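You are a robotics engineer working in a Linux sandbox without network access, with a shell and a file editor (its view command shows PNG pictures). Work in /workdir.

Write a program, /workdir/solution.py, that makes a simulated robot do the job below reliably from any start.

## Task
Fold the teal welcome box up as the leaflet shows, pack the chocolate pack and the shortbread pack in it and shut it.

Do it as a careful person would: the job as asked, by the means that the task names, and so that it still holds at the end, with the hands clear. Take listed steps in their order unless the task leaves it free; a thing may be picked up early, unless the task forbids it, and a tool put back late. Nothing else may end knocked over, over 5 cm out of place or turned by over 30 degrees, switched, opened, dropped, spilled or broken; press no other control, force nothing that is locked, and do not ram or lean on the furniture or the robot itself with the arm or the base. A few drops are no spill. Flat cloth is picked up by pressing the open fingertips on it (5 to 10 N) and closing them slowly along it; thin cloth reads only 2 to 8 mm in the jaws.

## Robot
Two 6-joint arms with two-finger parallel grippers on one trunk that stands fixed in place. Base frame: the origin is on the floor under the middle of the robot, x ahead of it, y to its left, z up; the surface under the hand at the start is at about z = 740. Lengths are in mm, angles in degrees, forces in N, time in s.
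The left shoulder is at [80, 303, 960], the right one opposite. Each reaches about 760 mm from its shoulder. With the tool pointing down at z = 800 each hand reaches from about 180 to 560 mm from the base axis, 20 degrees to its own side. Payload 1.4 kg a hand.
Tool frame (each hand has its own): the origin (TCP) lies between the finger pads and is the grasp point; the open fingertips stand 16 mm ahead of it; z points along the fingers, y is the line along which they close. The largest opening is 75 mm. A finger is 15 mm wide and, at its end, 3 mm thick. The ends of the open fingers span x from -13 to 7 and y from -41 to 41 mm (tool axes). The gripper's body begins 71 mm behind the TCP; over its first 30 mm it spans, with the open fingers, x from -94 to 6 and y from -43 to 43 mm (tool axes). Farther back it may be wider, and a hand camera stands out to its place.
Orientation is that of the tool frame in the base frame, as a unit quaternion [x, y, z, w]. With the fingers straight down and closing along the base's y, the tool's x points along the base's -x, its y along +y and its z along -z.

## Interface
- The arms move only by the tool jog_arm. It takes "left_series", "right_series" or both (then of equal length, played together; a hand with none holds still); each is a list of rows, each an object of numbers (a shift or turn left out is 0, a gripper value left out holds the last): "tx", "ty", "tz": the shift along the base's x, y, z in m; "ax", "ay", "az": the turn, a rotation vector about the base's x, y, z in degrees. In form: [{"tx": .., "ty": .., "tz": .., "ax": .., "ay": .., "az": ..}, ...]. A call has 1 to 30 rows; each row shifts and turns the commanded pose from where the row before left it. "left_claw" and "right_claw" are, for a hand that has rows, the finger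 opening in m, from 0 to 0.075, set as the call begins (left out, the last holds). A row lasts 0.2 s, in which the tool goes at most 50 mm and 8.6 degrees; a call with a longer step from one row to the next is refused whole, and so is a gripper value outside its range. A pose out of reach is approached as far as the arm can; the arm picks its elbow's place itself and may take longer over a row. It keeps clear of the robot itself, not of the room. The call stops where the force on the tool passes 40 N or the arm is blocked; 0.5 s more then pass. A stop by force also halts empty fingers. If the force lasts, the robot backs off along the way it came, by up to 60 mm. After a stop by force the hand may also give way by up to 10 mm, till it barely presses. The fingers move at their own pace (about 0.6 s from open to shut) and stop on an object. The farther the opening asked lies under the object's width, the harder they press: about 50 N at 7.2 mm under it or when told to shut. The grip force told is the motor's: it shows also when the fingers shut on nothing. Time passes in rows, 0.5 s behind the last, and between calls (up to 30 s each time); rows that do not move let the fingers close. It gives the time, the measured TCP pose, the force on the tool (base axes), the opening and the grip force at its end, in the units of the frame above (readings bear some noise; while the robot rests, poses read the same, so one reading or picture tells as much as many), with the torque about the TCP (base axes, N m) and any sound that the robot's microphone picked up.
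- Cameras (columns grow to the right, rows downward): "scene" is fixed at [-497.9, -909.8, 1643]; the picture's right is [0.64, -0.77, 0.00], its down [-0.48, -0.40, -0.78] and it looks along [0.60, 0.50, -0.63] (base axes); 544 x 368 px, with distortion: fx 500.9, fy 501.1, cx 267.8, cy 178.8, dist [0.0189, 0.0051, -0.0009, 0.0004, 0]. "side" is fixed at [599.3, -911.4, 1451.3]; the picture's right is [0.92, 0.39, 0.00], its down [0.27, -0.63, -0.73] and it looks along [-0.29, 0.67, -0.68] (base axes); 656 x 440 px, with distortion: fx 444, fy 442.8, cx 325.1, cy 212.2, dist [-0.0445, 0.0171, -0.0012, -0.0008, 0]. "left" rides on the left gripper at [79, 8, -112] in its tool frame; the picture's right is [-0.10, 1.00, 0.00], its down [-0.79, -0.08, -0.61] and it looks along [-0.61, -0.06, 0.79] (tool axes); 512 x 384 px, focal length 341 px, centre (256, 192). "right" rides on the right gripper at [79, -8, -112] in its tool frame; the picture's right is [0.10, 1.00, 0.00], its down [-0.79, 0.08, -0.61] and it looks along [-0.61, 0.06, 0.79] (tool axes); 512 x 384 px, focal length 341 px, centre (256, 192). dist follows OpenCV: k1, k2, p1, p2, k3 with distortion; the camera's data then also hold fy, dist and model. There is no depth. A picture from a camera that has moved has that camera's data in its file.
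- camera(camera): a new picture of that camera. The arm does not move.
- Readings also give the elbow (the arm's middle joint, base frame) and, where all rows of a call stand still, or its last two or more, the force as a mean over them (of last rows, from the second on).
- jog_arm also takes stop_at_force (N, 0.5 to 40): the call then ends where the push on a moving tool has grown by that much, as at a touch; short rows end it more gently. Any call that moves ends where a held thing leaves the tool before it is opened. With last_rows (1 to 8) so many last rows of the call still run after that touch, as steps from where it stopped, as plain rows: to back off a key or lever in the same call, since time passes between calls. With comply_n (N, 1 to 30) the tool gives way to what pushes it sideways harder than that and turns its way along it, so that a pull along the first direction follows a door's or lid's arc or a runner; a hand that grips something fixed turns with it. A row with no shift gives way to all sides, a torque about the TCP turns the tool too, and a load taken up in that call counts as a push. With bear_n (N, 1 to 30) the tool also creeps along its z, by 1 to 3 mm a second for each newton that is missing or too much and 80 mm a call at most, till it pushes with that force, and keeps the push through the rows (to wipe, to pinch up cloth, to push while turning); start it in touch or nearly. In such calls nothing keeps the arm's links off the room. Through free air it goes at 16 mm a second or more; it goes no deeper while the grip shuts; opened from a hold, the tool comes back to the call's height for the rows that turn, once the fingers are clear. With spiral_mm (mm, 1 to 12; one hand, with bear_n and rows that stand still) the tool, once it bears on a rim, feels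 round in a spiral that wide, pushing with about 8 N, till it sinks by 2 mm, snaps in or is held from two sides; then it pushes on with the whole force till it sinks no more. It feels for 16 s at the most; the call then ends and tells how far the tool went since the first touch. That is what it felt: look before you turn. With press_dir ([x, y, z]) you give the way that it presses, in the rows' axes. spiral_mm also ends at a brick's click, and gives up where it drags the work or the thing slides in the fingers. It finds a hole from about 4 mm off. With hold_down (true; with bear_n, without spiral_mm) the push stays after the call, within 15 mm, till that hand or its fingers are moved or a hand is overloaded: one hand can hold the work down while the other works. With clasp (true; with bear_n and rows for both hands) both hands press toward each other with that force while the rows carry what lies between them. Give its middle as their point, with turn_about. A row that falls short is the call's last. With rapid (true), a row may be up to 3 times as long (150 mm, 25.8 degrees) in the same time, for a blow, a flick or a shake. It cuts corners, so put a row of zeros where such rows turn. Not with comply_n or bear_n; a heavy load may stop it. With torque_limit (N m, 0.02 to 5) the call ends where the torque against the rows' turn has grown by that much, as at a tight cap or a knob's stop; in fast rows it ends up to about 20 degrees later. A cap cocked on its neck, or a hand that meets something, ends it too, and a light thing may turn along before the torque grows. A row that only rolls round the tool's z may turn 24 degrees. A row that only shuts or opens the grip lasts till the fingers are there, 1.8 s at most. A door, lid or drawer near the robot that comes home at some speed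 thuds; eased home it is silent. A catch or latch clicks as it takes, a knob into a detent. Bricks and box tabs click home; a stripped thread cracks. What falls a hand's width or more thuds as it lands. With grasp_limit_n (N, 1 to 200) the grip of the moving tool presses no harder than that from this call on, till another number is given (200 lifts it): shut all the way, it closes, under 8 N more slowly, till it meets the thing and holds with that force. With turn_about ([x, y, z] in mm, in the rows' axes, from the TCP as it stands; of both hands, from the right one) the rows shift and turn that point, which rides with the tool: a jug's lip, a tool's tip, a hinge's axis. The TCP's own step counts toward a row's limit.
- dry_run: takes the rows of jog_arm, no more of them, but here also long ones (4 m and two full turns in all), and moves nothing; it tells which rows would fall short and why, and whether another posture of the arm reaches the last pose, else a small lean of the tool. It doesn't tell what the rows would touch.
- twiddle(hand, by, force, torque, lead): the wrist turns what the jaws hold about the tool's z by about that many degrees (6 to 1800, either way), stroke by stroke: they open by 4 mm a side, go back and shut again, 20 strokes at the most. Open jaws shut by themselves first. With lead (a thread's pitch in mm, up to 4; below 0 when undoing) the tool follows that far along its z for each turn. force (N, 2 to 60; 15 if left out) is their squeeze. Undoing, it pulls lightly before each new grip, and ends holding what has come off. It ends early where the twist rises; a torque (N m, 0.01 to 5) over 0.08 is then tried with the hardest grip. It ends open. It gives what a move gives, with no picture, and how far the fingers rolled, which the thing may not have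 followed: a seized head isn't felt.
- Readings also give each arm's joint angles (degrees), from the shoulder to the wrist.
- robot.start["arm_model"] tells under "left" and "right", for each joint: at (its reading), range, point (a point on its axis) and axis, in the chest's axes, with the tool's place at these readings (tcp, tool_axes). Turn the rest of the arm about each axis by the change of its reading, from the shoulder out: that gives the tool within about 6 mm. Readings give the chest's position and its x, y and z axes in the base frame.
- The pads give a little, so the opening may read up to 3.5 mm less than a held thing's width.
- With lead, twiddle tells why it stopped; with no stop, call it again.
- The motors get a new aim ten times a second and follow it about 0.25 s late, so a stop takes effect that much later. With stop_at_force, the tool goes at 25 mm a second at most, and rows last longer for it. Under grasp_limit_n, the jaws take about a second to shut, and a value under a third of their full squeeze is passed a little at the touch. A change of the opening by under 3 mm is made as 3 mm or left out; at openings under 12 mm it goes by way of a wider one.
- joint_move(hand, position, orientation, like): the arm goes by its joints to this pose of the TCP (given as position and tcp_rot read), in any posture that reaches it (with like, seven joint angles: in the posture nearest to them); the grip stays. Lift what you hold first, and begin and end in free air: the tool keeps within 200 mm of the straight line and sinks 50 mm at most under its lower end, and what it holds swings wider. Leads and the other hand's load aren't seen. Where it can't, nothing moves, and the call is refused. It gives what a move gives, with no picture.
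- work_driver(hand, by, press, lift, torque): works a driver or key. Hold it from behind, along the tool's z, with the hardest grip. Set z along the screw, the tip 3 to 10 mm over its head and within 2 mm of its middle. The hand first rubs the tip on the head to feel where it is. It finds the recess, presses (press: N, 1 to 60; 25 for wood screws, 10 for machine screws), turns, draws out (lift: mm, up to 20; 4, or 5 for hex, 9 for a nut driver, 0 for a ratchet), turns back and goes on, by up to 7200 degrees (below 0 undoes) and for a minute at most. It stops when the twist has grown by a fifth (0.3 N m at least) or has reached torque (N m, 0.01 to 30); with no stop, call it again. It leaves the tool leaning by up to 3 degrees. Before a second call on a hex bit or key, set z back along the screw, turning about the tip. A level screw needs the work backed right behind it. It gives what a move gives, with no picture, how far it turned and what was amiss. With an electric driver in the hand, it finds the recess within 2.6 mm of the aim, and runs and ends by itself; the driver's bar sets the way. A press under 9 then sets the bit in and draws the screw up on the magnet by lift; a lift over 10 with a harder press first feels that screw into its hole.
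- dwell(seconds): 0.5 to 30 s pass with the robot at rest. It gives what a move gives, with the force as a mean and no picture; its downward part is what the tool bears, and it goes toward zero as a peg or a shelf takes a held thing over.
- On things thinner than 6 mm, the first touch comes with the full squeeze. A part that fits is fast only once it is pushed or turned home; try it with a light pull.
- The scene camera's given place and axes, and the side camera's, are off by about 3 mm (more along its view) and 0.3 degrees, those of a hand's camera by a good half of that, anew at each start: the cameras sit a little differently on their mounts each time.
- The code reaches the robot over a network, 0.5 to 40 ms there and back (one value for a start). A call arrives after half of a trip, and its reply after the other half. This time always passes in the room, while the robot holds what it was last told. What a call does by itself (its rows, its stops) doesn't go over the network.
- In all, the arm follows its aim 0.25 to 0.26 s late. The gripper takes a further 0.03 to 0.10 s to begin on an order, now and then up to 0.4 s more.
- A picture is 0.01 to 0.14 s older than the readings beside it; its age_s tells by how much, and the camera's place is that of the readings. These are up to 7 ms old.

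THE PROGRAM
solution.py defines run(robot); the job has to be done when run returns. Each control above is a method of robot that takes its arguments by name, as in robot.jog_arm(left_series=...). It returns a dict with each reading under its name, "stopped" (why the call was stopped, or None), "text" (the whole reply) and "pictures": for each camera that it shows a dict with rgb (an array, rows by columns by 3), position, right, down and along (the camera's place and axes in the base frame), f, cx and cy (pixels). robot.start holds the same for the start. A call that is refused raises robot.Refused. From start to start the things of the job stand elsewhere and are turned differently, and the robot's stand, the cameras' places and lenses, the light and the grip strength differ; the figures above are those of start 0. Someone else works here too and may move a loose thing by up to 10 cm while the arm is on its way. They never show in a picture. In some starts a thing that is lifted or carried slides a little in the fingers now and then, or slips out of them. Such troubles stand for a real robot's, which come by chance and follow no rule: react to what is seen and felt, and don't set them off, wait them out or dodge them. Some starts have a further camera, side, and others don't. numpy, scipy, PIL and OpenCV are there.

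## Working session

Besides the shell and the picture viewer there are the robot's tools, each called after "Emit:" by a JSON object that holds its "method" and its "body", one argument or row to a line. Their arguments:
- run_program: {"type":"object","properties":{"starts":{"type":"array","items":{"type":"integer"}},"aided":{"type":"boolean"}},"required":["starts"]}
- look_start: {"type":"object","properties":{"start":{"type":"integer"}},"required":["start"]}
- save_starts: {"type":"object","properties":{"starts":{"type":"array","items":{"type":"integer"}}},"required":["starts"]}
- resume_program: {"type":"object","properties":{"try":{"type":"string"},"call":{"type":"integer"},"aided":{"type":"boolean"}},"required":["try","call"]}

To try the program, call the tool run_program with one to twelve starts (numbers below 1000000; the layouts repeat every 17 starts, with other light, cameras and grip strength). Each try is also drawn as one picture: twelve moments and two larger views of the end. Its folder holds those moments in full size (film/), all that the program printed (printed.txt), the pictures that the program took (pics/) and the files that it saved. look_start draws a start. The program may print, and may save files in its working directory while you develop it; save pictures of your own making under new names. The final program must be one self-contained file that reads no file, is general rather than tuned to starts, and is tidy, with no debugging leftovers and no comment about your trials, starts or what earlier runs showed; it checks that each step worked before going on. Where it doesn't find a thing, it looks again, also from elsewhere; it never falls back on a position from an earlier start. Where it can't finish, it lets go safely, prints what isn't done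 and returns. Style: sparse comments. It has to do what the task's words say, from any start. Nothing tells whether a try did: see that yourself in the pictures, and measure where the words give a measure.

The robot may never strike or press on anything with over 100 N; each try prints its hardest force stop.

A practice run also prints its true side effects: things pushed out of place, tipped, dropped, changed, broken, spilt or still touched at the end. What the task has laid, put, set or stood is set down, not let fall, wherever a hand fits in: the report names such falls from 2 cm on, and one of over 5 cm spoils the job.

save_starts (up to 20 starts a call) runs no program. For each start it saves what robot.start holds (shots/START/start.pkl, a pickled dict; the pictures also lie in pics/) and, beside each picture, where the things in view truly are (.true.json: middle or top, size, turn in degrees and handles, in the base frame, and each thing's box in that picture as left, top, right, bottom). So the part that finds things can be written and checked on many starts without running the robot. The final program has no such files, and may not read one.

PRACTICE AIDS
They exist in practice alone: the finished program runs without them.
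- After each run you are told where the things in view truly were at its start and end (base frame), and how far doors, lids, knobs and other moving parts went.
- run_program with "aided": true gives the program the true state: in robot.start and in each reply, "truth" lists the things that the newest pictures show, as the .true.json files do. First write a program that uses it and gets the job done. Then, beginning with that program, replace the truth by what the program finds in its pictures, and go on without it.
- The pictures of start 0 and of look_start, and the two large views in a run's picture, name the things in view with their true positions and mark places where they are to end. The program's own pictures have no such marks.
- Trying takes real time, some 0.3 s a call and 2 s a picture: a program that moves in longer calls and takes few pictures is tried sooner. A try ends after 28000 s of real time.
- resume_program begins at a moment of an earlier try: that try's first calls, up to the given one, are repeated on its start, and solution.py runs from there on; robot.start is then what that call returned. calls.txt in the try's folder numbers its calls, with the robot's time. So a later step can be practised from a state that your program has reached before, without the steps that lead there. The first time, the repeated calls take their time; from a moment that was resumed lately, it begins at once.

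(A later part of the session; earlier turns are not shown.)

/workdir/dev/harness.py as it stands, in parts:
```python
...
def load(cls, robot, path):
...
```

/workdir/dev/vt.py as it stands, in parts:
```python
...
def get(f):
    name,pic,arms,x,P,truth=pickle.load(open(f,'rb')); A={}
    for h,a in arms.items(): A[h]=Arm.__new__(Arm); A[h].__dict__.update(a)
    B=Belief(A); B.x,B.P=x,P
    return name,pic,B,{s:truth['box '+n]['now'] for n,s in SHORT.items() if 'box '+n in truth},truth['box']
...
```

Emit:
{"method": "run_program", "body": {
  "starts": [0,4,12],
  "aided": true
}}

```text
start 0: the program ran to its end; ended at 212 s after 113 calls; force stops 0; side effects: none; picture: runs/068_start0/film.png
truly, at the start (base frame, mm): teal welcome box middle [335.0, -311.0, 741.0], turned 161.0 degrees; chocolate pack middle [460.0, -28.0, 749.0], turned -41.0 degrees; teal welcome box inside top [334.0, -313.0, 743.0], turned 161.0 degrees; shortbread pack middle [263.0, 21.0, 750.0], turned -44.0 degrees; teal welcome box back wall middle [300.0, -411.0, 741.0], turned to -0.0 degrees (shut 90.0, open 0.0); teal welcome box right back ear middle [190.0, -372.0, 741.0], turned to 0.0 degrees (shut 90.0, open 0.0); teal welcome box right side middle [225.0, -272.0, 741.0], turned to 0.0 degrees (shut 90.0, open 0.0); teal welcome box lid middle [266.0, -507.0, 741.0], turned to 0.0 degrees (shut 90.0, open 0.0); teal welcome box right lid wing middle [165.0, -474.0, 741.0], turned to 0.0 degrees (shut 90.0, open 0.0); teal welcome box left back ear middle [409.0, -449.0, 741.0], turned to 0.0 degrees (shut 90.0, open 0.0); teal welcome box left side middle [445.0, -350.0, 741.0], turned to 0.0 degrees (shut 90.0, open 0.0); teal welcome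 box front wall middle [370.0, -211.0, 741.0], turned to -0.0 degrees (shut 90.0, open 0.0); teal welcome box right front ear middle [261.0, -171.0, 741.0], turned to -0.0 degrees (shut 90.0, open 0.0); teal welcome box left lid wing middle [365.0, -545.0, 741.0], turned to 0.0 degrees (shut 90.0, open 0.0); teal welcome box wall top middle [380.0, -185.0, 741.0], turned to -0.0 degrees (shut 90.0, open 0.0); teal welcome box lid flap middle [234.0, -598.0, 741.0], turned to 0.0 degrees (shut 90.0, open 0.0)
truly, at the end (base frame, mm): teal welcome box middle [368.0, -35.0, 742.0], turned 178.0 degrees; chocolate pack middle [490.0, 323.0, 749.0], turned 0.0 degrees; teal welcome box inside top [368.0, -36.0, 743.0], turned 178.0 degrees; shortbread pack middle [353.0, 322.0, 750.0], turned 0.0 degrees; teal welcome box right front ear middle [256.0, 76.0, 742.0], turned to 0.1 degrees (shut 90.0, open 0.0); teal welcome box wall top middle [373.0, 99.0, 742.0], turned to 0.4 degrees (shut 90.0, open 0.0); teal welcome box front wall middle [372.0, 72.0, 742.0], turned to -0.0 degrees (shut 90.0, open 0.0); teal welcome box inner wall middle [374.0, 127.0, 742.0], turned to 0.0 degrees (shut 90.0, open 0.0); teal welcome box right side middle [252.0, -31.0, 742.0], turned to 0.2 degrees (shut 90.0, open 0.0); teal welcome box left front ear middle [488.0, 69.0, 742.0], turned to 0.1 degrees (shut 90.0, open 0.0); teal welcome box lid flap middle [359.0, -338.0, 742.0], turned to 0.5 degrees (shut 90.0, open 0.0); teal welcome box right back ear middle [249.0, -137.0, 742.0], turned to 0.1 degrees (shut 90.0, open 0.0); teal welcome box left side middle [485.0, -38.0, 742.0], turned to 0.0 degrees (shut 90.0, open 0.0); teal welcome box back wall middle [365.0, -141.0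, 742.0], turned to -0.1 degrees (shut 90.0, open 0.0); teal welcome box right lid wing middle [256.0, -242.0, 742.0], turned to 0.7 degrees (shut 90.0, open 0.0); teal welcome box lid middle [362.0, -242.0, 741.0], turned to 0.1 degrees (shut 90.0, open 0.0)
truly, parts that move: teal welcome box back wall turns from 90 (shut) to 0 (open) degrees: -0 at the start, -0.1 to -0 on the way, -0.1 at the end; teal welcome box right back ear turns from 90 (shut) to 0 (open) degrees: 0 at the start, 0 to 0.1 on the way, 0.1 at the end; teal welcome box right side turns from 90 (shut) to 0 (open) degrees: 0 at the start, 0 to 0.2 on the way, 0.2 at the end; teal welcome box lid turns from 90 (shut) to 0 (open) degrees: 0 at the start, 0 to 0.1 on the way, 0.1 at the end; teal welcome box right lid wing turns from 90 (shut) to 0 (open) degrees: 0 at the start, 0 to 0.8 on the way, 0.7 at the end; teal welcome box left back ear turns from 90 (shut) to 0 (open) degrees: 0 at the start, 0 to 0.1 on the way, 0 at the end; teal welcome box left side turns from 90 (shut) to 0 (open) degrees: 0 at the start, 0 to 0 on the way, 0 at the end; teal welcome box front wall turns from 90 (shut) to 0 (open) degrees: -0 at the start, -0.2 to -0 on the way, -0 at the end

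start 4: the program ran to its end; ended at 124 s after 64 calls; force stops 1, the hardest at 40 N; side effects: none; picture: runs/068_start4/film.png
truly, at the start (base frame, mm): teal welcome box middle [427.0, -196.0, 741.0], turned -169.0 degrees; chocolate pack middle [655.0, 51.0, 749.0], turned -86.0 degrees; teal welcome box inside top [427.0, -198.0, 743.0], turned -169.0 degrees; shortbread pack middle [401.0, 183.0, 750.0], turned -120.0 degrees; teal welcome box right side middle [313.0, -218.0, 741.0], turned to 0.0 degrees (shut 90.0, open 0.0); teal welcome box right back ear middle [332.0, -322.0, 741.0], turned to 0.0 degrees (shut 90.0, open 0.0); teal welcome box right front ear middle [293.0, -112.0, 741.0], turned to -0.0 degrees (shut 90.0, open 0.0); teal welcome box back wall middle [446.0, -301.0, 741.0], turned to -0.0 degrees (shut 90.0, open 0.0); teal welcome box front wall middle [407.0, -92.0, 741.0], turned to -0.0 degrees (shut 90.0, open 0.0); teal welcome box wall top middle [402.0, -65.0, 741.0], turned to -0.0 degrees (shut 90.0, open 0.0); teal welcome box inner wall middle [397.0, -38.0, 741.0], turned to 0.0 degrees (shut 90.0, open 0.0); teal welcome box right lid wing middle [361.0, -423.0, 741.0], turned to 0.0 degrees (shut 90.0, open 0.0); teal welcome box left side middle [541.0, -175.0, 741.0], turned to 0.0 degrees (shut 90.0, open 0.0); teal welcome box lid middle [465.0, -400.0, 741.0], turned to 0.0 degrees (shut 90.0, open 0.0); teal welcome box left back ear middle [560.0, -279.0, 741.0], turned to 0.0 degrees (shut 90.0, open 0.0); teal welcome box left front ear middle [521.0, -70.0, 741.0], turned to -0.0 degrees (shut 90.0, open 0.0)
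truly, at the end (base frame, mm): teal welcome box middle [427.0, -196.0, 741.0], turned -169.0 degrees; chocolate pack middle [655.0, 51.0, 749.0], turned -86.0 degrees; teal welcome box inside top [427.0, -198.0, 743.0], turned -169.0 degrees; shortbread pack middle [347.0, 335.0, 750.0], turned -180.0 degrees; teal welcome box left front ear middle [521.0, -70.0, 741.0], turned to -0.0 degrees (shut 90.0, open 0.0); teal welcome box inner wall middle [397.0, -38.0, 741.0], turned to 0.0 degrees (shut 90.0, open 0.0); teal welcome box right lid wing middle [361.0, -423.0, 741.0], turned to 0.0 degrees (shut 90.0, open 0.0); teal welcome box wall top middle [402.0, -65.0, 741.0], turned to -0.0 degrees (shut 90.0, open 0.0); teal welcome box right back ear middle [332.0, -322.0, 741.0], turned to 0.0 degrees (shut 90.0, open 0.0); teal welcome box front wall middle [407.0, -92.0, 741.0], turned to -0.0 degrees (shut 90.0, open 0.0); teal welcome box left side middle [541.0, -175.0, 741.0], turned to 0.0 degrees (shut 90.0, open 0.0); teal welcome box lid middle [465.0, -400.0, 741.0], turned to 0.0 degrees (shut 90.0, open 0.0); teal welcome box right side middle [313.0, -218.0, 741.0], turned to 0.0 degrees (shut 90.0, open 0.0); teal welcome box back wall middle [446.0, -301.0, 741.0], turned to -0.0 degrees (shut 90.0, open 0.0); teal welcome box lid flap middle [483.0, -495.0, 741.0], turned to 0.0 degrees (shut 90.0, open 0.0); teal welcome box left lid wing middle [569.0, -384.0, 741.0], turned to 0.0 degrees (shut 90.0, open 0.0)
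truly, parts that move: teal welcome box right side turns from 90 (shut) to 0 (open) degrees: 0 at the start, 0 to 0 on the way, 0 at the end; teal welcome box right back ear turns from 90 (shut) to 0 (open) degrees: 0 at the start, 0 to 0 on the way, 0 at the end; teal welcome box right front ear turns from 90 (shut) to 0 (open) degrees: -0 at the start, -0 to -0 on the way, -0 at the end; teal welcome box back wall turns from 90 (shut) to 0 (open) degrees: -0 at the start, -0 to -0 on the way, -0 at the end; teal welcome box front wall turns from 90 (shut) to 0 (open) degrees: -0 at the start, -0 to -0 on the way, -0 at the end; teal welcome box wall top turns from 90 (shut) to 0 (open) degrees: -0 at the start, -0 to -0 on the way, -0 at the end; teal welcome box inner wall turns from 90 (shut) to 0 (open) degrees: 0 at the start, 0 to 0 on the way, 0 at the end; teal welcome box right lid wing turns from 90 (shut) to 0 (open) degrees: 0 at the start, 0 to 0 on the way, 0 at the end

start 12: the program ran to its end; ended at 169 s after 96 calls; force stops 0; side effects: none; picture: runs/068_start12/film.png
truly, at the start (base frame, mm): teal welcome box middle [464.0, -208.0, 741.0], turned -153.0 degrees; chocolate pack middle [351.0, 56.0, 749.0], turned 68.0 degrees; teal welcome box inside top [465.0, -210.0, 743.0], turned -153.0 degrees; shortbread pack middle [427.0, 216.0, 750.0], turned 178.0 degrees; teal welcome box inner wall middle [390.0, -65.0, 741.0], turned to 0.0 degrees (shut 90.0, open 0.0); teal welcome box wall top middle [403.0, -89.0, 741.0], turned to -0.0 degrees (shut 90.0, open 0.0); teal welcome box right front ear middle [312.0, -166.0, 741.0], turned to -0.0 degrees (shut 90.0, open 0.0); teal welcome box front wall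 middle [416.0, -114.0, 741.0], turned to -0.0 degrees (shut 90.0, open 0.0); teal welcome box left front ear middle [518.0, -60.0, 741.0], turned to -0.0 degrees (shut 90.0, open 0.0); teal welcome box right back ear middle [410.0, -355.0, 741.0], turned to 0.0 degrees (shut 90.0, open 0.0); teal welcome box right lid wing middle [467.0, -444.0, 741.0], turned to 0.0 degrees (shut 90.0, open 0.0); teal welcome box right side middle [361.0, -262.0, 741.0], turned to 0.0 degrees (shut 90.0, open 0.0); teal welcome box left side middle [568.0, -155.0, 741.0], turned to 0.0 degrees (shut 90.0, open 0.0); teal welcome box back wall middle [513.0, -303.0, 741.0], turned to -0.0 degrees (shut 90.0, open 0.0); teal welcome box lid middle [559.0, -393.0, 741.0], turned to 0.0 degrees (shut 90.0, open 0.0)
truly, at the end (base frame, mm): teal welcome box middle [375.0, -37.0, 742.0], turned -177.0 degrees; chocolate pack middle [489.0, 323.0, 749.0], turned -180.0 degrees; teal welcome box inside top [375.0, -39.0, 743.0], turned -177.0 degrees; shortbread pack middle [350.0, 323.0, 750.0], turned -180.0 degrees; teal welcome box right front ear middle [253.0, 64.0, 742.0], turned to 0.0 degrees (shut 90.0, open 0.0); teal welcome box front wall middle [369.0, 69.0, 742.0], turned to -0.0 degrees (shut 90.0, open 0.0); teal welcome box right side middle [259.0, -44.0, 742.0], turned to 0.3 degrees (shut 90.0, open 0.0); teal welcome box wall top middle [368.0, 97.0, 742.0], turned to 1.3 degrees (shut 90.0, open 0.0); teal welcome box inner wall middle [366.0, 124.0, 742.0], turned to 0.1 degrees (shut 90.0, open 0.0); teal welcome box right back ear middle [265.0, -149.0, 742.0], turned to 0.3 degrees (shut 90.0, open 0.0); teal welcome box left front ear middle [485.0, 76.0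, 742.0], turned to 0.0 degrees (shut 90.0, open 0.0); teal welcome box back wall middle [381.0, -144.0, 741.0], turned to 0.0 degrees (shut 90.0, open 0.0); teal welcome box left side middle [491.0, -31.0, 742.0], turned to 0.3 degrees (shut 90.0, open 0.0); teal welcome box lid flap middle [391.0, -341.0, 742.0], turned to 0.0 degrees (shut 90.0, open 0.0); teal welcome box right lid wing middle [281.0, -253.0, 742.0], turned to 0.1 degrees (shut 90.0, open 0.0); teal welcome box left back ear middle [497.0, -137.0, 742.0], turned to 0.5 degrees (shut 90.0, open 0.0)
truly, parts that move: teal welcome box inner wall turns from 90 (shut) to 0 (open) degrees: 0 at the start, 0 to 0.1 on the way, 0.1 at the end; teal welcome box wall top turns from 90 (shut) to 0 (open) degrees: -0 at the start, -0 to 1.3 on the way, 1.3 at the end; teal welcome box right front ear turns from 90 (shut) to 0 (open) degrees: -0 at the start, -0 to -0 on the way, 0 at the end; teal welcome box front wall turns from 90 (shut) to 0 (open) degrees: -0 at the start, -0.1 to -0 on the way, -0 at the end; teal welcome box left front ear turns from 90 (shut) to 0 (open) degrees: -0 at the start, -0 to -0 on the way, 0 at the end; teal welcome box right back ear turns from 90 (shut) to 0 (open) degrees: 0 at the start, 0 to 0.3 on the way, 0.3 at the end; teal welcome box right lid wing turns from 90 (shut) to 0 (open) degrees: 0 at the start, 0 to 0.1 on the way, 0.1 at the end; teal welcome box right side turns from 90 (shut) to 0 (open) degrees: 0 at the start, 0 to 0.3 on the way, 0.3 at the end
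```

```bash
cd /workdir/runs; for d in $(ls -d [0-9]* | tail -3); do echo == $d; cut -c1-190 $d/log.txt | sed 's/  */ /g'; done
```

```text
== 068_start0
4 found [ 551. -324. -0.3] 0.58 [ 340. -312. 2.8] 0.98 T 335,-311 y161 
look 6 left 0.99 [ 336.7 -310.9] 161.5 err | T 335,-311 y161 
look 8 left 1.0 [ 336.2 -309.6] 161.1 err | T 335,-311 y161 
look 10 left 0.95 [ 336.7 -310.2] 161.3 err | T 335,-311 y161 
look 12 left 0.99 [ 336.5 -309.8] 161.1 err | T 335,-311 y161 
look 14 left 0.86 [ 336.2 -309.4] 160.9 err | T 335,-311 y161 
look 16 left 0.99 [ 336.2 -309.7] 160.8 err | T 335,-311 y161 
look 19 right 0.96 [ 334. -308.8] 160.9 err | T 335,-311 y161 
look 21 right 1.0 [ 333.1 -308.7] 160.8 err | T 335,-311 y161 
look 23 right 0.99 [ 333.1 -308.5] 160.7 err | T 335,-311 y161 
look 26 right 1.0 [ 332.6 -308.1] 160.6 err | T 335,-311 y161 
look 28 right 1.0 [ 332.4 -308.1] 160.6 err | T 335,-311 y161 
look 30 right 0.99 [ 332.5 -308.1] 160.6 err | T 335,-311 y161 
look 31 scene 0.93 [ 337. -305.6] 160.7 err | T 335,-311 y161 
40 rim [156. 368.] T 335,-311 y161 
40 sight chocolate 0.9 err [ 4. 10. 0.] -1 true [460.0, -28.0, 749.0] y-41 t0 T 335,-311 y161 
40 sight shortbread 0.99 err [-3. 8. 0.] -1 true [263.0, 21.0, 750.0] y-44 t0 T 335,-311 y161 
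== checkpoint cal call 40 t 81.9
42 sight shortbread 0.99 err [-1. 6. 0.] -1 true [263.0, 21.0, 750.0] y-44 t0 T 335,-311 y161 
42 carry shortbread ('left', -1, 10, 0) 0.56 T 335,-311 y161 
47 took tip [ 183.6 -290.6 4.5] w 51.1 18.5 T 335,-311 y161 
55 carried tip [ 200.1 -602.7 11.3] w 51.1 18.3 T 335,-311 y161 
60 sight shortbread 0.99 err [-3. 8. 0.] 0 true [353.0, 322.0, 750.0] y0 t0 T 335,-311 y161 
62 sight chocolate 0.94 err [-1. 7. 0.] 0 true [460.0, -28.0, 749.0] y-41 t0 T 335,-311 y161 
62 carry chocolate ('left', -1, -20, 0) 1 T 335,-311 y161 
67 took tip [ -21.3 -310.2 5.2] w 49.7 20.4 T 335,-311 y161 
78 carried tip [ 66.5 -650.3 11.4] w 49.7 20.0 T 335,-311 y161 
83 sight chocolate 0.97 err [-4. 7. 0.] 0 true [490.0, 323.0, 749.0] y0 t0 T 335,-311 y161 
== checkpoint clear call 83 t 145.2
83 drag 1 ('left', -30, 40, 180) ('right', 60, 10, 180) 1 1 T 335,-311 y161 
92 short [1.7 6.8] [3.3 8.7] T 369,-64 y175 
93 short [1.3 0.4] [1. 1.8] T 370,-58 y176 
look 99 left 0.97 [370.2 -49. ] 175.5 err | T 370,-58 y176 
99 drag 1 ('left', 60, 10, 180) ('right', 60, 10, 180) 1 1 T 370,-58 y176 
106 short [-6.7 13.4] [ 7.6 11.1] T 369,-44 y177 
107 short [-3.2 2.9] [2.7 0.8] T 368,-35 y178 
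look 113 left 0.99 [368.5 -28.9] 178.1 err | T 368,-35 y178 
== checkpoint placed call 113 t 211.9
cpu 16 calls 113 time 211.9
== 068_start12
4 found [ 695. -297. 0.] 0.88 [ 464. -208. 3.6] 1.01 T 464,-208 y-153 
look 6 left 0.94 [ 463.7 -208.5] 206.7 err | T 464,-208 y-153 
look 8 left 0.99 [ 464.2 -209.3] 207.3 err | T 464,-208 y-153 
look 10 left 0.99 [ 464.2 -208.8] 207.2 err | T 464,-208 y-153 
look 12 left 0.99 [ 464. -208.7] 207.4 err | T 464,-208 y-153 
look 14 left 0.92 [ 463.9 -208.7] 207.5 err | T 464,-208 y-153 
look 16 left 0.99 [ 464.1 -208.9] 207.4 err | T 464,-208 y-153 
look 19 right 0.99 [ 465.1 -209. ] 207.4 err | T 464,-208 y-153 
look 21 right 1.0 [ 467.1 -208.8] 207.6 err | T 464,-208 y-153 
look 23 right 0.91 [ 465.9 -208.8] 207.5 err | T 464,-208 y-153 
look 25 right 0.99 [ 465.9 -208.5] 207.5 err | T 464,-208 y-153 
look 27 right 0.91 [ 465.9 -208.4] 207.5 err | T 464,-208 y-153 
look 29 right 1.0 [ 466. -208.5] 207.5 err | T 464,-208 y-153 
look 30 scene 1.0 [ 465.9 -202.2] 207.3 err | T 464,-208 y-153 
39 rim [268. 468.] T 464,-208 y-153 
39 sight chocolate 0.97 err [1. 9. 0.] -1 true [351.0, 56.0, 749.0] y68 t0 T 464,-208 y-153 
39 sight shortbread 0.66 err [ 1. 10. 0.] -0 true [427.0, 216.0, 750.0] y178 t0 T 464,-208 y-153 
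41 sight shortbread 0.99 err [2. 9. 0.] -0 true [427.0, 216.0, 750.0] y178 t0 T 464,-208 y-153 
== checkpoint cal call 41 t 77.5
43 sight shortbread 0.98 err [-1. 9. 0.] -0 true [427.0, 216.0, 750.0] y178 t0 T 464,-208 y-153 
43 carry shortbread ('left', -1, 0, 0) 1 T 464,-208 y-153 
48 took tip [-157.5 -401. 4.1] w 51.2 21.6 T 464,-208 y-153 
54 carried tip [-139.3 -528.4 12.7] w 51.2 21.6 T 464,-208 y-153 
59 sight shortbread 0.99 err [-0. 8. 0.] -0 true [350.0, 323.0, 750.0] y-180 t0 T 464,-208 y-153 
61 sight chocolate 0.99 err [-0. 7. 0.] -0 true [351.0, 56.0, 749.0] y68 t0 T 464,-208 y-153 
61 carry chocolate ('left', -1, 0, 0) 1 T 464,-208 y-153 
66 took tip [ -20.4 -290.2 2.8] w 49.6 26.9 T 464,-208 y-153 
74 carried tip [-264.6 -464.3 10.9] w 49.6 26.9 T 464,-208 y-153 
79 sight chocolate 0.97 err [-1. 9. 0.] 0 true [489.0, 323.0, 749.0] y-180 t0 T 464,-208 y-153 
== checkpoint clear call 79 t 129.8
79 drag 1 ('left', 30, 25, 90) ('right', 30, 10, 180) 1 1 T 464,-208 y-153 
86 short [-5.5 6.1] [-33.1 8.8] T 394,-54 y-172 
87 short [-0.9 -2.8] [-19.4 -1.2] T 387,-45 y-174 
88 short [-0.1 -6.2] [-5.3 -5.6] T 380,-40 y-176 
89 short [ 1.3 -7.9] [-0.5 -6.1] T 377,-38 y-177 
look 96 left 1.0 [374.6 -30.9] 183.1 err | T 375,-37 y-177 
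== checkpoint placed call 96 t 169.3
cpu 12 calls 96 time 169.3
== 068_start4
3 found [ 680. -357. -0.2] 0.88 [ 428. -196. 3.4] 0.95 T 427,-196 y-169 
look 5 left 0.99 [ 430.2 -195.2] 190.4 err | T 427,-196 y-169 
look 7 left 0.99 [ 430.8 -195.7] 190.5 err | T 427,-196 y-169 
look 9 left 0.92 [ 430.1 -195.3] 190.7 err | T 427,-196 y-169 
look 11 left 1.0 [ 430.1 -195.2] 190.8 err | T 427,-196 y-169 
look 13 left 1.0 [ 430.3 -195.2] 190.7 err | T 427,-196 y-169 
look 15 left 0.99 [ 430.2 -195.1] 190.7 err | T 427,-196 y-169 
look 18 right 0.99 [ 428.3 -196. ] 190.6 err | T 427,-196 y-169 
look 20 right 1.0 [ 427. -196.3] 190.5 err | T 427,-196 y-169 
look 22 right 0.83 [ 426.8 -196. ] 190.4 err | T 427,-196 y-169 
look 24 right 0.97 [ 426.7 -196.4] 190.4 err | T 427,-196 y-169 
look 26 right 1.0 [ 426.8 -196.3] 190.4 err | T 427,-196 y-169 
look 28 right 0.96 [ 426.8 -196.3] 190.4 err | T 427,-196 y-169 
look 29 scene 0.99 [ 426.5 -203.5] 190.3 err | T 427,-196 y-169 
38 rim [264. 404.] T 427,-196 y-169 
38 sight chocolate 0.44 err [-11. -3. 0.] 13 true [655.0, 51.0, 749.0] y-86 t0 T 427,-196 y-169 
40 sight chocolate 0.98 err [ 1. -6. 0.] -0 true [655.0, 51.0, 749.0] y-86 t0 T 427,-196 y-169 
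40 sight shortbread 0.8 err [-0. -4. 0.] 0 true [401.0, 183.0, 750.0] y-120 t0 T 427,-196 y-169 
== checkpoint cal call 40 t 81.7
42 sight shortbread 0.97 err [ 1. -4. 0.] -0 true [401.0, 183.0, 750.0] y-120 t0 T 427,-196 y-169 
42 carry shortbread ('left', 1, 0, 1) 1 T 427,-196 y-169 
47 took tip [ -43. -378.1 4.6] w 51.3 18.7 T 427,-196 y-169 
53 carried tip [ -17.6 -539.5 12.5] w 51.3 19.0 T 427,-196 y-169 
58 sight shortbread 0.98 err [ 1. -4. 0.] -0 true [347.0, 335.0, 750.0] y-180 t0 T 427,-196 y-169 
60 sight chocolate 0.98 err [-0. -7. 0.] -1 true [655.0, 51.0, 749.0] y-86 t0 T 427,-196 y-169 
60 pull chocolate [-91.9 77.1 0. ] ('left', 0, 50, 180) 1 T 427,-196 y-169 
 ! 64 jog_arm stopped in row 8 (left hand): the force on the tool passed its limit at 40 N (the readings are from after the stop); the commanded pose is now the measured one
END stopped in row 8 (left hand): the force on the tool passed its limit at 40 N (the readings are from after the stop)
cpu 10 calls 64 time 124.0
```

```bash
cd /workdir/runs/068_start4; python3 - <<'E'
import pickle,numpy as np
np.set_printoptions(precision=1,suppress=True,linewidth=200)
T=pickle.load(open('trace.pkl','rb'))
for n,name,k,r,c in T[-6:]:
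    print(n,name,len(k.get('left_series',[])),r.get('left_position'),r.get('left_wrist_force'),r.get('left_joint angles'),c['left'][0][0], r.get('left_width'))
E
```

```text
59 jog_arm 25 [598.3, 65.7, 849.3] [-12.5, 8.0, 1.0] [32.4, 55.5, 0.0, 62.8, 34.5, 107.1, -86.8] [603.2  65.4 841. ] 75.1
60 camera 0 None None None [603.2  65.4 841. ] None
61 jog_arm 19 [649.6, 58.4, 803.3] [1.3, -1.6, 3.0] [21.9, 60.8, 0.0, 65.2, 4.9, 88.6, 0.1] [644.9  60.6 783.1] 0.0
62 jog_arm 5 [650.4, 58.2, 776.8] [0.9, -1.1, 3.6] [21.9, 63.8, 0.0, 65.9, 0.8, 88.6, 0.2] [643.8  60.7 752.3] 0.0
63 jog_arm 5 [648.4, 58.9, 770.6] [-2.2, 0.3, 7.6] [21.9, 64.2, 0.0, 66.7, -0.2, 88.7, 0.4] [619.4  70.8 717.6] 0.0
64 jog_arm 13 [603.3, 98.9, 753.3] [-4.0, 2.1, 0.9] [19.9, 55.4, 0.0, 89.4, -13.5, 88.2, -1.6] [520.2 150.4 726.2] 0.0
```

View /workdir/runs/068_start4/film.png

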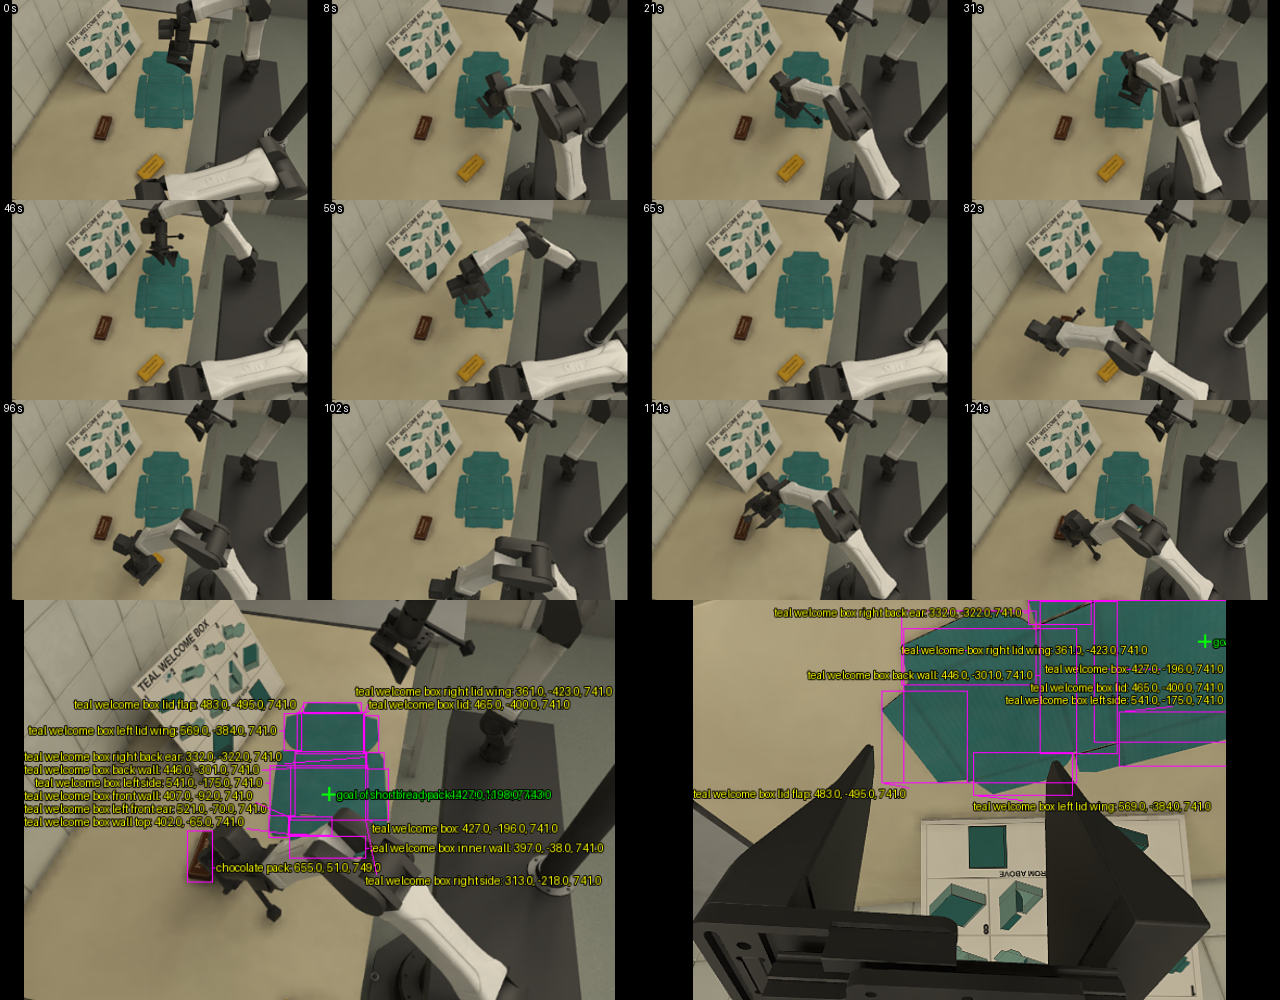

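```bash
cd /workdir/dev; wc -l *.py build.sh; cat build.sh; cat packs.py main.py
```

```text
    23 a1.py
    13 a10.py
    16 a11.py
    16 a12.py
    24 a2.py
    28 a3.py
    26 a4.py
    24 a5.py
    17 a6.py
    25 a7.py
    12 a8.py
    10 a9.py
   296 arm.py
   125 box.py
    68 box0.py
    44 e1.py
    47 e2.py
    22 e3.py
    17 ears.py
    25 f1.py
   518 folds.py
   128 front.py
    43 geo.py
    72 harness.py
   188 job.py
    24 k0.py
    92 kin.py
    84 lid.py
    96 lift.py
   141 main.py
    45 mock.py
    14 o1.py
    12 o2.py
     7 o3.py
    16 off.py
    97 old_box.py
    98 old_ears6.py
   171 old_folds.py
   208 old_folds2.py
   361 old_folds3.py
   374 old_folds4.py
   309 old_folds5.py
   379 old_folds6.py
   125 old_front6.py
   307 old_see.py
   116 old_shut1.py
   157 packs.py
   112 plan.py
    81 pry.py
    49 rect.py
   399 see.py
     8 sheet.py
   105 shut.py
    28 t1.py
    17 t2.py
   124 table.py
    11 tr.py
    30 vt.py
    23 vt2.py
    29 x0.py
    39 x1.py
    14 x10.py
     9 x11.py
    10 x12.py
     8 x13.py
     8 x14.py
    16 x15.py
    11 x16.py
     7 x17.py
    17 x18.py
    28 x2.py
     5 x20.py
     5 x21.py
    43 x3.py
    47 x4.py
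    20 x5.py
    20 x6.py
    13 x7.py
    33 x8.py
    21 x9.py
    33 xb.py
     5 build.sh
  6488 total
#!/bin/bash
# usage: build.sh files...
cd /workdir/dev
cat kin.py arm.py box.py see.py table.py plan.py job.py folds.py ears.py front.py lid.py shut.py packs.py main.py "$@" | grep -vE '^from (kin|arm|box|see|job|plan|folds|ears|front|lid|packs|shut|table|main) import \*' > ../solution.py
python3 -m py_compile ../solution.py && rm -rf ../__pycache__
from shut import *

# ---------------------------------------------------------------- the packs


class Carry:
    """A pack taken across its width and set down at a goal."""

    def __init__(self, pack, goal, hand, flip, lean, laps):
        self.hand, self.pack, self.goal, self.options = hand, pack, goal, (hand, flip, lean, laps)
        along = heading(pack.yaw / RAD)
        self.R = frame(-UP + np.tan(lean * RAD) * along, flip * np.cross(UP, along))
        self.p = pack.centre - self.R @ [-3, 0, 8]
        self.p[2] = pack.centre[2] - pack.size[2] / 2 + 4 - self.R[2] @ lowest_corner(self.R, [0])
        self.turn, self.width = (goal.yaw - pack.yaw) % np.pi - laps * np.pi, pack.size[1]
        self.opening = 75 if pack.centre[2] - pack.size[2] / 2 < TABLE + 1 else self.width + 12
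        self.cost = abs(lean) / 60 + abs(self.turn) / 20

    def load(self, t, height=0.0):
        return self.pack.moved(*(t * (self.goal.centre - self.pack.centre) + height * UP), t * self.turn)

    def pose(self, t, height=0.0):
        R = rz(t * self.turn)
        return self.load(t, height).centre + R @ (self.p - self.pack.centre), R @ self.R

    def outline(self):
        return [(*self.pose(0, height), self.opening, 0 * UP) for height in (0, 60)] + [
            (*self.pose(t, height), self.width + 8, 0 * UP) for t, height in ((0.33, 70), (0.67, 70), (1, 70), (1, 0))]


class Packer(Closer):
    def sight_pack(self, name, views):
        """Take the best sight of a pack in these views as its place, and tell how good it is."""
        pack, share = max((find_pack(view, name) for view in views if view), key=lambda found: found[1], default=(None, 0))
        if share > 0.3:
            if np.abs(self.in_box(pack.centre)[:2]).max() < 85:
                pack, share = max((find_pack(view, name, TABLE + 2 * HALF) for view in views if view), key=lambda found: found[1])
            self.packs[name] = pack or self.packs.get(name)
        self.note('sight', name and None, name, round(share, 2), self.robot.pack_error(name, pack))
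        return share

    def spot_pack(self, name):
        """Look at a pack from close by; where it is not at its place, look round for it."""
        for tries in range(7):
            if name in self.packs and self.sight_pack(name, [self.peer('left', self.packs[name].centre, 210 + 20 * tries)]) > 0.86 - 0.05 * tries:
                return self.packs[name]
            if tries or name not in self.packs:
                at = ((380, 200), (520, 100), (330, -30), (420, 380), (480, -120), (250, 150), (620, 200))[tries]
                self.sight_pack(name, [self.peer('left', at, 360, OVERVIEW), self.belief.view('scene', self.picture('scene'))])
        raise Trouble(f'the {name} pack is not to be seen')

    def carry(self, name, goal):
        """Move a pack to a goal; one that no hand can take is first pulled nearer."""
        pack = self.packs.pop(name)
        moves = self.choose([Carry(pack, goal, hand, flip, lean, laps) for hand in SIGN for flip in (1, -1)
                             for lean in range(-30, 31, 10) for laps in (0, 1)], ()) if pack.size[2] < 30 else []
        self.packs[name] = pack
        if not moves:
            return self.pull(name)
        move = moves[0]
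        hand, arm = move.hand, self.arms[move.hand]
        self.note('carry', None, name, move.options, round(move.fit, 2))
        self.park(OTHER[hand])
        self.travel(hand, *move.pose(0, 60), move.opening)
        self.go(hand, *move.pose(0, 26), 12)
        self.settle(hand, *move.pose(0, 26), 2.5, 3)
        self.go(hand, *move.pose(0), 8)
        self.grip(hand, move.width + 4, 1)
        self.grip(hand, move.width - 3.5)
        self.note('took', hand, arm.grip)
        if arm.grip < 5 or abs(arm.width - move.width + 1.5) > 4:
            self.grip(hand, move.opening)
            raise Trouble(f'the {name} pack was missed')
        p, R = arm.pose()
        move.p = move.p + np.outer(*[heading(pack.yaw / RAD)] * 2) @ (p - move.p) + UP * (p - move.p)[2]
        del self.packs[name]
        things = self.space(hand, ()).things.data
        steps = np.linspace(0, 1, int(max(np.linalg.norm(goal.centre - pack.centre) / 18, abs(move.turn) / RAD / 6)) + 2)
        under = [(np.abs((things - load.centre) @ rz(load.yaw))[:, :2] < load.size[:2] / 2 + 30).all(1) & (things[:, 2] < TABLE + 60)
                 for load in map(move.load, steps)]
        heights = [things[near, 2].max(initial=TABLE) - TABLE + 17 for near in under]
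        try:
            self.packs[name] = pack
            self.go(hand, *move.pose(0, heights[0]), 10, force=UP)
            for part in np.array_split(np.arange(len(steps)), len(steps) // 5 + 1):
                self.packs[name] = move.load(steps[part[len(part) // 2]])
                self.follow({hand: [move.pose(steps[k], max(heights[max(k - 1, 0):k + 2])) for k in part]}, force={hand: UP}, rest=0)
            self.packs[name] = goal
            for height in (heights[-1], 8):
                self.go(hand, *move.pose(1, height), 10, force=UP)
                self.settle(hand, *move.pose(1, height), 2.5, 3)
        finally:
            self.note('carried', hand, arm.grip)
        self.go(hand, *move.pose(1, -2), 5, force=-UP)
        self.grip(hand, move.width + 8, 2)
        self.go(hand, *move.pose(1, 75), 12)

    def pull(self, name):
        """Draw a pack toward the open table under a fingertip; one that stands on its edge falls flat by that."""
        pack = self.packs[name]
        top, aside = pack.centre + UP * pack.size[2] / 2, heading(pack.yaw / RAD + 90)
        others = cKDTree(np.vstack([self.fixtures, box_cloud(self.belief.place, self.belief.angles)] +
                                   [surface(other.corners(), 6) for other in self.packs.values() if other is not pack]))
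        ways = [40 * aside, -40 * aside] if pack.size[2] > 30 else [far * heading(toward) for far in (120, 80, 50) for toward in range(0, 360, 20)]
        free = [way for way in ways if self.on_table(pack.moved(*way, 0)) and
                others.query(np.vstack([surface(pack.corners(), 12) + way * t for t in (0.33, 0.67, 1)]))[0].min() > 6]
        for way in sorted(free, key=lambda way: np.linalg.norm(top + way - [400, 260, TABLE]))[:4]:
            del self.packs[name]
            holds = self.presses('left', [np.linspace(top, top + way, 9)], 4, (20, 35, 50))
            self.packs[name] = pack
            if holds:
                self.note('pull', None, name, way, holds[0].options, round(holds[0].fit, 2))
                self.park('right')
                self.slide(holds[:1])
                self.packs[name] = pack.moved(*way, 0)
                return
        raise Trouble(f'the {name} pack is out of reach')

    def on_table(self, pack):
        corners = pack.corners()
        return corners[:, 0].min() > self.rim[0] + 8 and corners[:, 1].max() < self.rim[1] - 8

    def clear_table(self):
        """Put the packs aside, out of the way of the folding."""
        for _ in range(8):
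            names = [name for name, pack in self.packs.items() if pack.corners()[:, 1].min() < 235]
            if not names:
                return
            name = max(names, key=lambda name: self.packs[name].centre[1])
            pack = self.spot_pack(name)
            others = cKDTree(np.vstack([box_cloud(self.belief.place, self.belief.angles)] +
                                       [surface(other.corners(), 6) for other in self.packs.values() if other is not pack]))
            size = PACKS[name]
            goals = [Pack(size, [x, y, TABLE + size[2] / 2], 0) for y in (330, 305, 280, 268, 400) for x in (350, 490, 400, 440, 300)]
            goals = [goal for goal in goals if self.on_table(goal) and others.query(surface(goal.corners(), 12))[0].min() > 24]
            if not goals:
                raise Trouble(f'there is no room for the {name} pack')
            self.carry(name, goals[0])
            self.spot_pack(name)
        raise Trouble('the packs stay in the way')

    def stowed(self, name):
        corners = self.in_box(self.packs[name].corners())
        return self.packs[name].size[2] < 30 and np.abs(corners[:, 0]).max() < 80 and -63 < corners[:, 1].min() and corners[:, 1].max() < 72

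    def stow(self, name):
        """Lay a pack in the tray, in that half which the other leaves free."""
        others = [self.in_box(pack.centre) for other, pack in self.packs.items() if other != name and other not in self.loose()]
        self.locate('left')
        pack = self.spot_pack(name)
        if not self.stowed(name):
            x = -37 * (np.sign(others[0][0]) if others else 1 if name in self.loose() else -np.sign(self.in_box(pack.centre)[0]))
            self.carry(name, Pack(PACKS[name], self.spot(x, 4, 2 * HALF + PACKS[name][2] / 2), self.belief.place[2] + np.pi / 2))
            self.spot_pack(name)


OVERVIEW = (-0.55, 0, 0.83)
from packs import *

# ---------------------------------------------------------------- the job

EARS = ['front ear+', 'front ear-', 'back ear+', 'back ear-']


class Job(Packer):
    def explore(self):
        """Find the leaflet and the blank, calibrate both arms on the blank, and find the table's rim and the packs."""
        fixed = [name for name in ('scene', 'side') if name in self.robot.start['pictures']]
        views = [self.belief.view(name, self.robot.start['pictures'][name]) for name in fixed]
        for tries in range(4):
            self.belief = Belief(self.arms, self.packs)
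            for hand, sign in SIGN.items():
                if tries:
                    self.travel(hand, np.array([290, (380 - 90 * tries + 60) * sign, 1050]), leaning(0, 10, 180 - 25 * sign), 75)
                    views.append(self.belief.view(hand, self.picture(hand)))
                else:
                    self.park(hand)
            views += [self.belief.view(name, self.picture(name)) for name in fixed]
            leaflet, match = find_leaflet(views)
            self.fixtures = surface(leaflet_corners(leaflet if match > 0.25 else np.array([520, -150, 0.0])), 12)
            self.belief.place[:], share = find_blank(views)
            self.note('found', None, leaflet, round(match, 2), self.belief.place, round(share, 2))
            if share > 0.45 and all(self.calibrate(hand) for hand in SIGN):
                break
            views = views[-len(fixed):]
        else:
            raise Trouble('the blank is not to be seen')
        self.look('scene')
        views = [self.peer('right', (300, -120), 340, OVERVIEW)]
        self.park('right')
        views += [self.peer('left', at, 340, OVERVIEW) for at in ((290, 130), (400, 400), (560, 130))]
        views = [view for view in views if view]
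        self.rim = find_rim(views)
        if self.rim is None:
            raise Trouble('the table is not to be seen')
        self.note('rim', None, self.rim)
        for name in PACKS:
            if self.sight_pack(name, views) < 0.8:
                self.spot_pack(name)

    def calibrate(self, hand):
        self.park(OTHER[hand])
        seen = 0
        for tries in range(12):
            seen += self.survey(hand)
            if seen == 6:
                return True
            if tries > seen + 1:
                self.belief.loosen(8, 3)
                self.look('scene')
        return False

    def next_step(self):
        """What the box needs next: where it should stand for that, the work, and the panel that is worked on."""
        angle = self.belief.angle
        if not self.locked():
            if self.bend() > 150:
                return None, self.seat_front, None
            for name, x in (('side-', 368), ('side+', 428)):
                if angle(name) < 74:
                    return (x, -20, 180), lambda: self.crease(name, 140, 32), name
            for name in EARS:
                if angle(name) < 72:
                    return (395, -20, 180), lambda: self.fold_ear(name), name
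            if self.bend() < 18:
                return (395, -20, 180), self.start_front, 'top'
            return (395, -20, 180), self.raise_front if angle('front') < 25 or self.bend() < 45 else self.roll_front, 'front'
        if self.swing() > 174:
            return None
        if angle('flap') < 44:
            return (400, 10, 180), self.lift_lid if self.swing() > 12 or angle('flap') > 30 else self.raise_back, 'back'
        for name, place in (('wing+', (420, 20, 187)), ('wing-', (400, 30, 162))):
            if angle(name) < 48:
                return (place, lambda: self.fold_wing(name), name) if self.swing() > 15 else (None, self.lift_lid, 'back')
        for name in ('wing-', 'wing+'):
            if angle(name) < 84:
                return ((400, 10, 175), lambda: self.press_over(name, 150, 34), name) if self.swing() < 6 else (None, self.lay_lid, 'back')
        if self.swing() < 15:
            return (400, 10, 180), self.lift_lid, 'back'
        for name in sorted(PACKS, key=lambda name: name in self.loose()):
            if not self.stowed(name):
                return (400, 10, 180), lambda: self.stow(name), None
        return (400, 10, 180), self.close, 'back'

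    def withdraw(self):
        """Let go of whatever the hands hold, and take them clear."""
        for hand in ('right', 'left'):
            arm = self.arms[hand]
            for tries in range(4):
                try:
                    self.sync(arm)
                    if tries or self.space(hand).gaps(arm.q, arm.width)[0] < 25:
                        if arm.grip > 1:
                            self.grip(hand, arm.width + 20)
                        p, R = arm.pose()
                        self.go(hand, p + 40 * (UP if tries else -R[:, 2]), R, 10)
                    self.park(hand)
                    break
                except Trouble as trouble:
                    self.note('withdraw', None, trouble)
        self.belief.tilt = np.zeros(2)

    def recover(self, name):
        self.withdraw()
        self.belief.loosen(10, 4, 4)
        if name:
            self.check('left' if name in FRONT + EARS[:2] else 'right', name, 20)
        else:
            self.locate('left')

    def finish(self, until=lambda: False):
        troubles, name = 0, False
        for _ in range(90):
            try:
                if name is not False:
                    self.recover(name)
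                name = None
                if not self.locked():
                    self.clear_table()
                step = self.next_step()
                if step is None or until():
                    return
                place, work, panel = step
                if place:
                    self.bring(*place)
                name = panel
                work()
                name = False
                save(self, self.robot.n)
            except Trouble as trouble:
                self.note('TROUBLE', None, trouble)
                troubles += 1
                if troubles > TROUBLES:
                    raise
        raise Trouble('the work takes too many steps')


TROUBLES = 2
```

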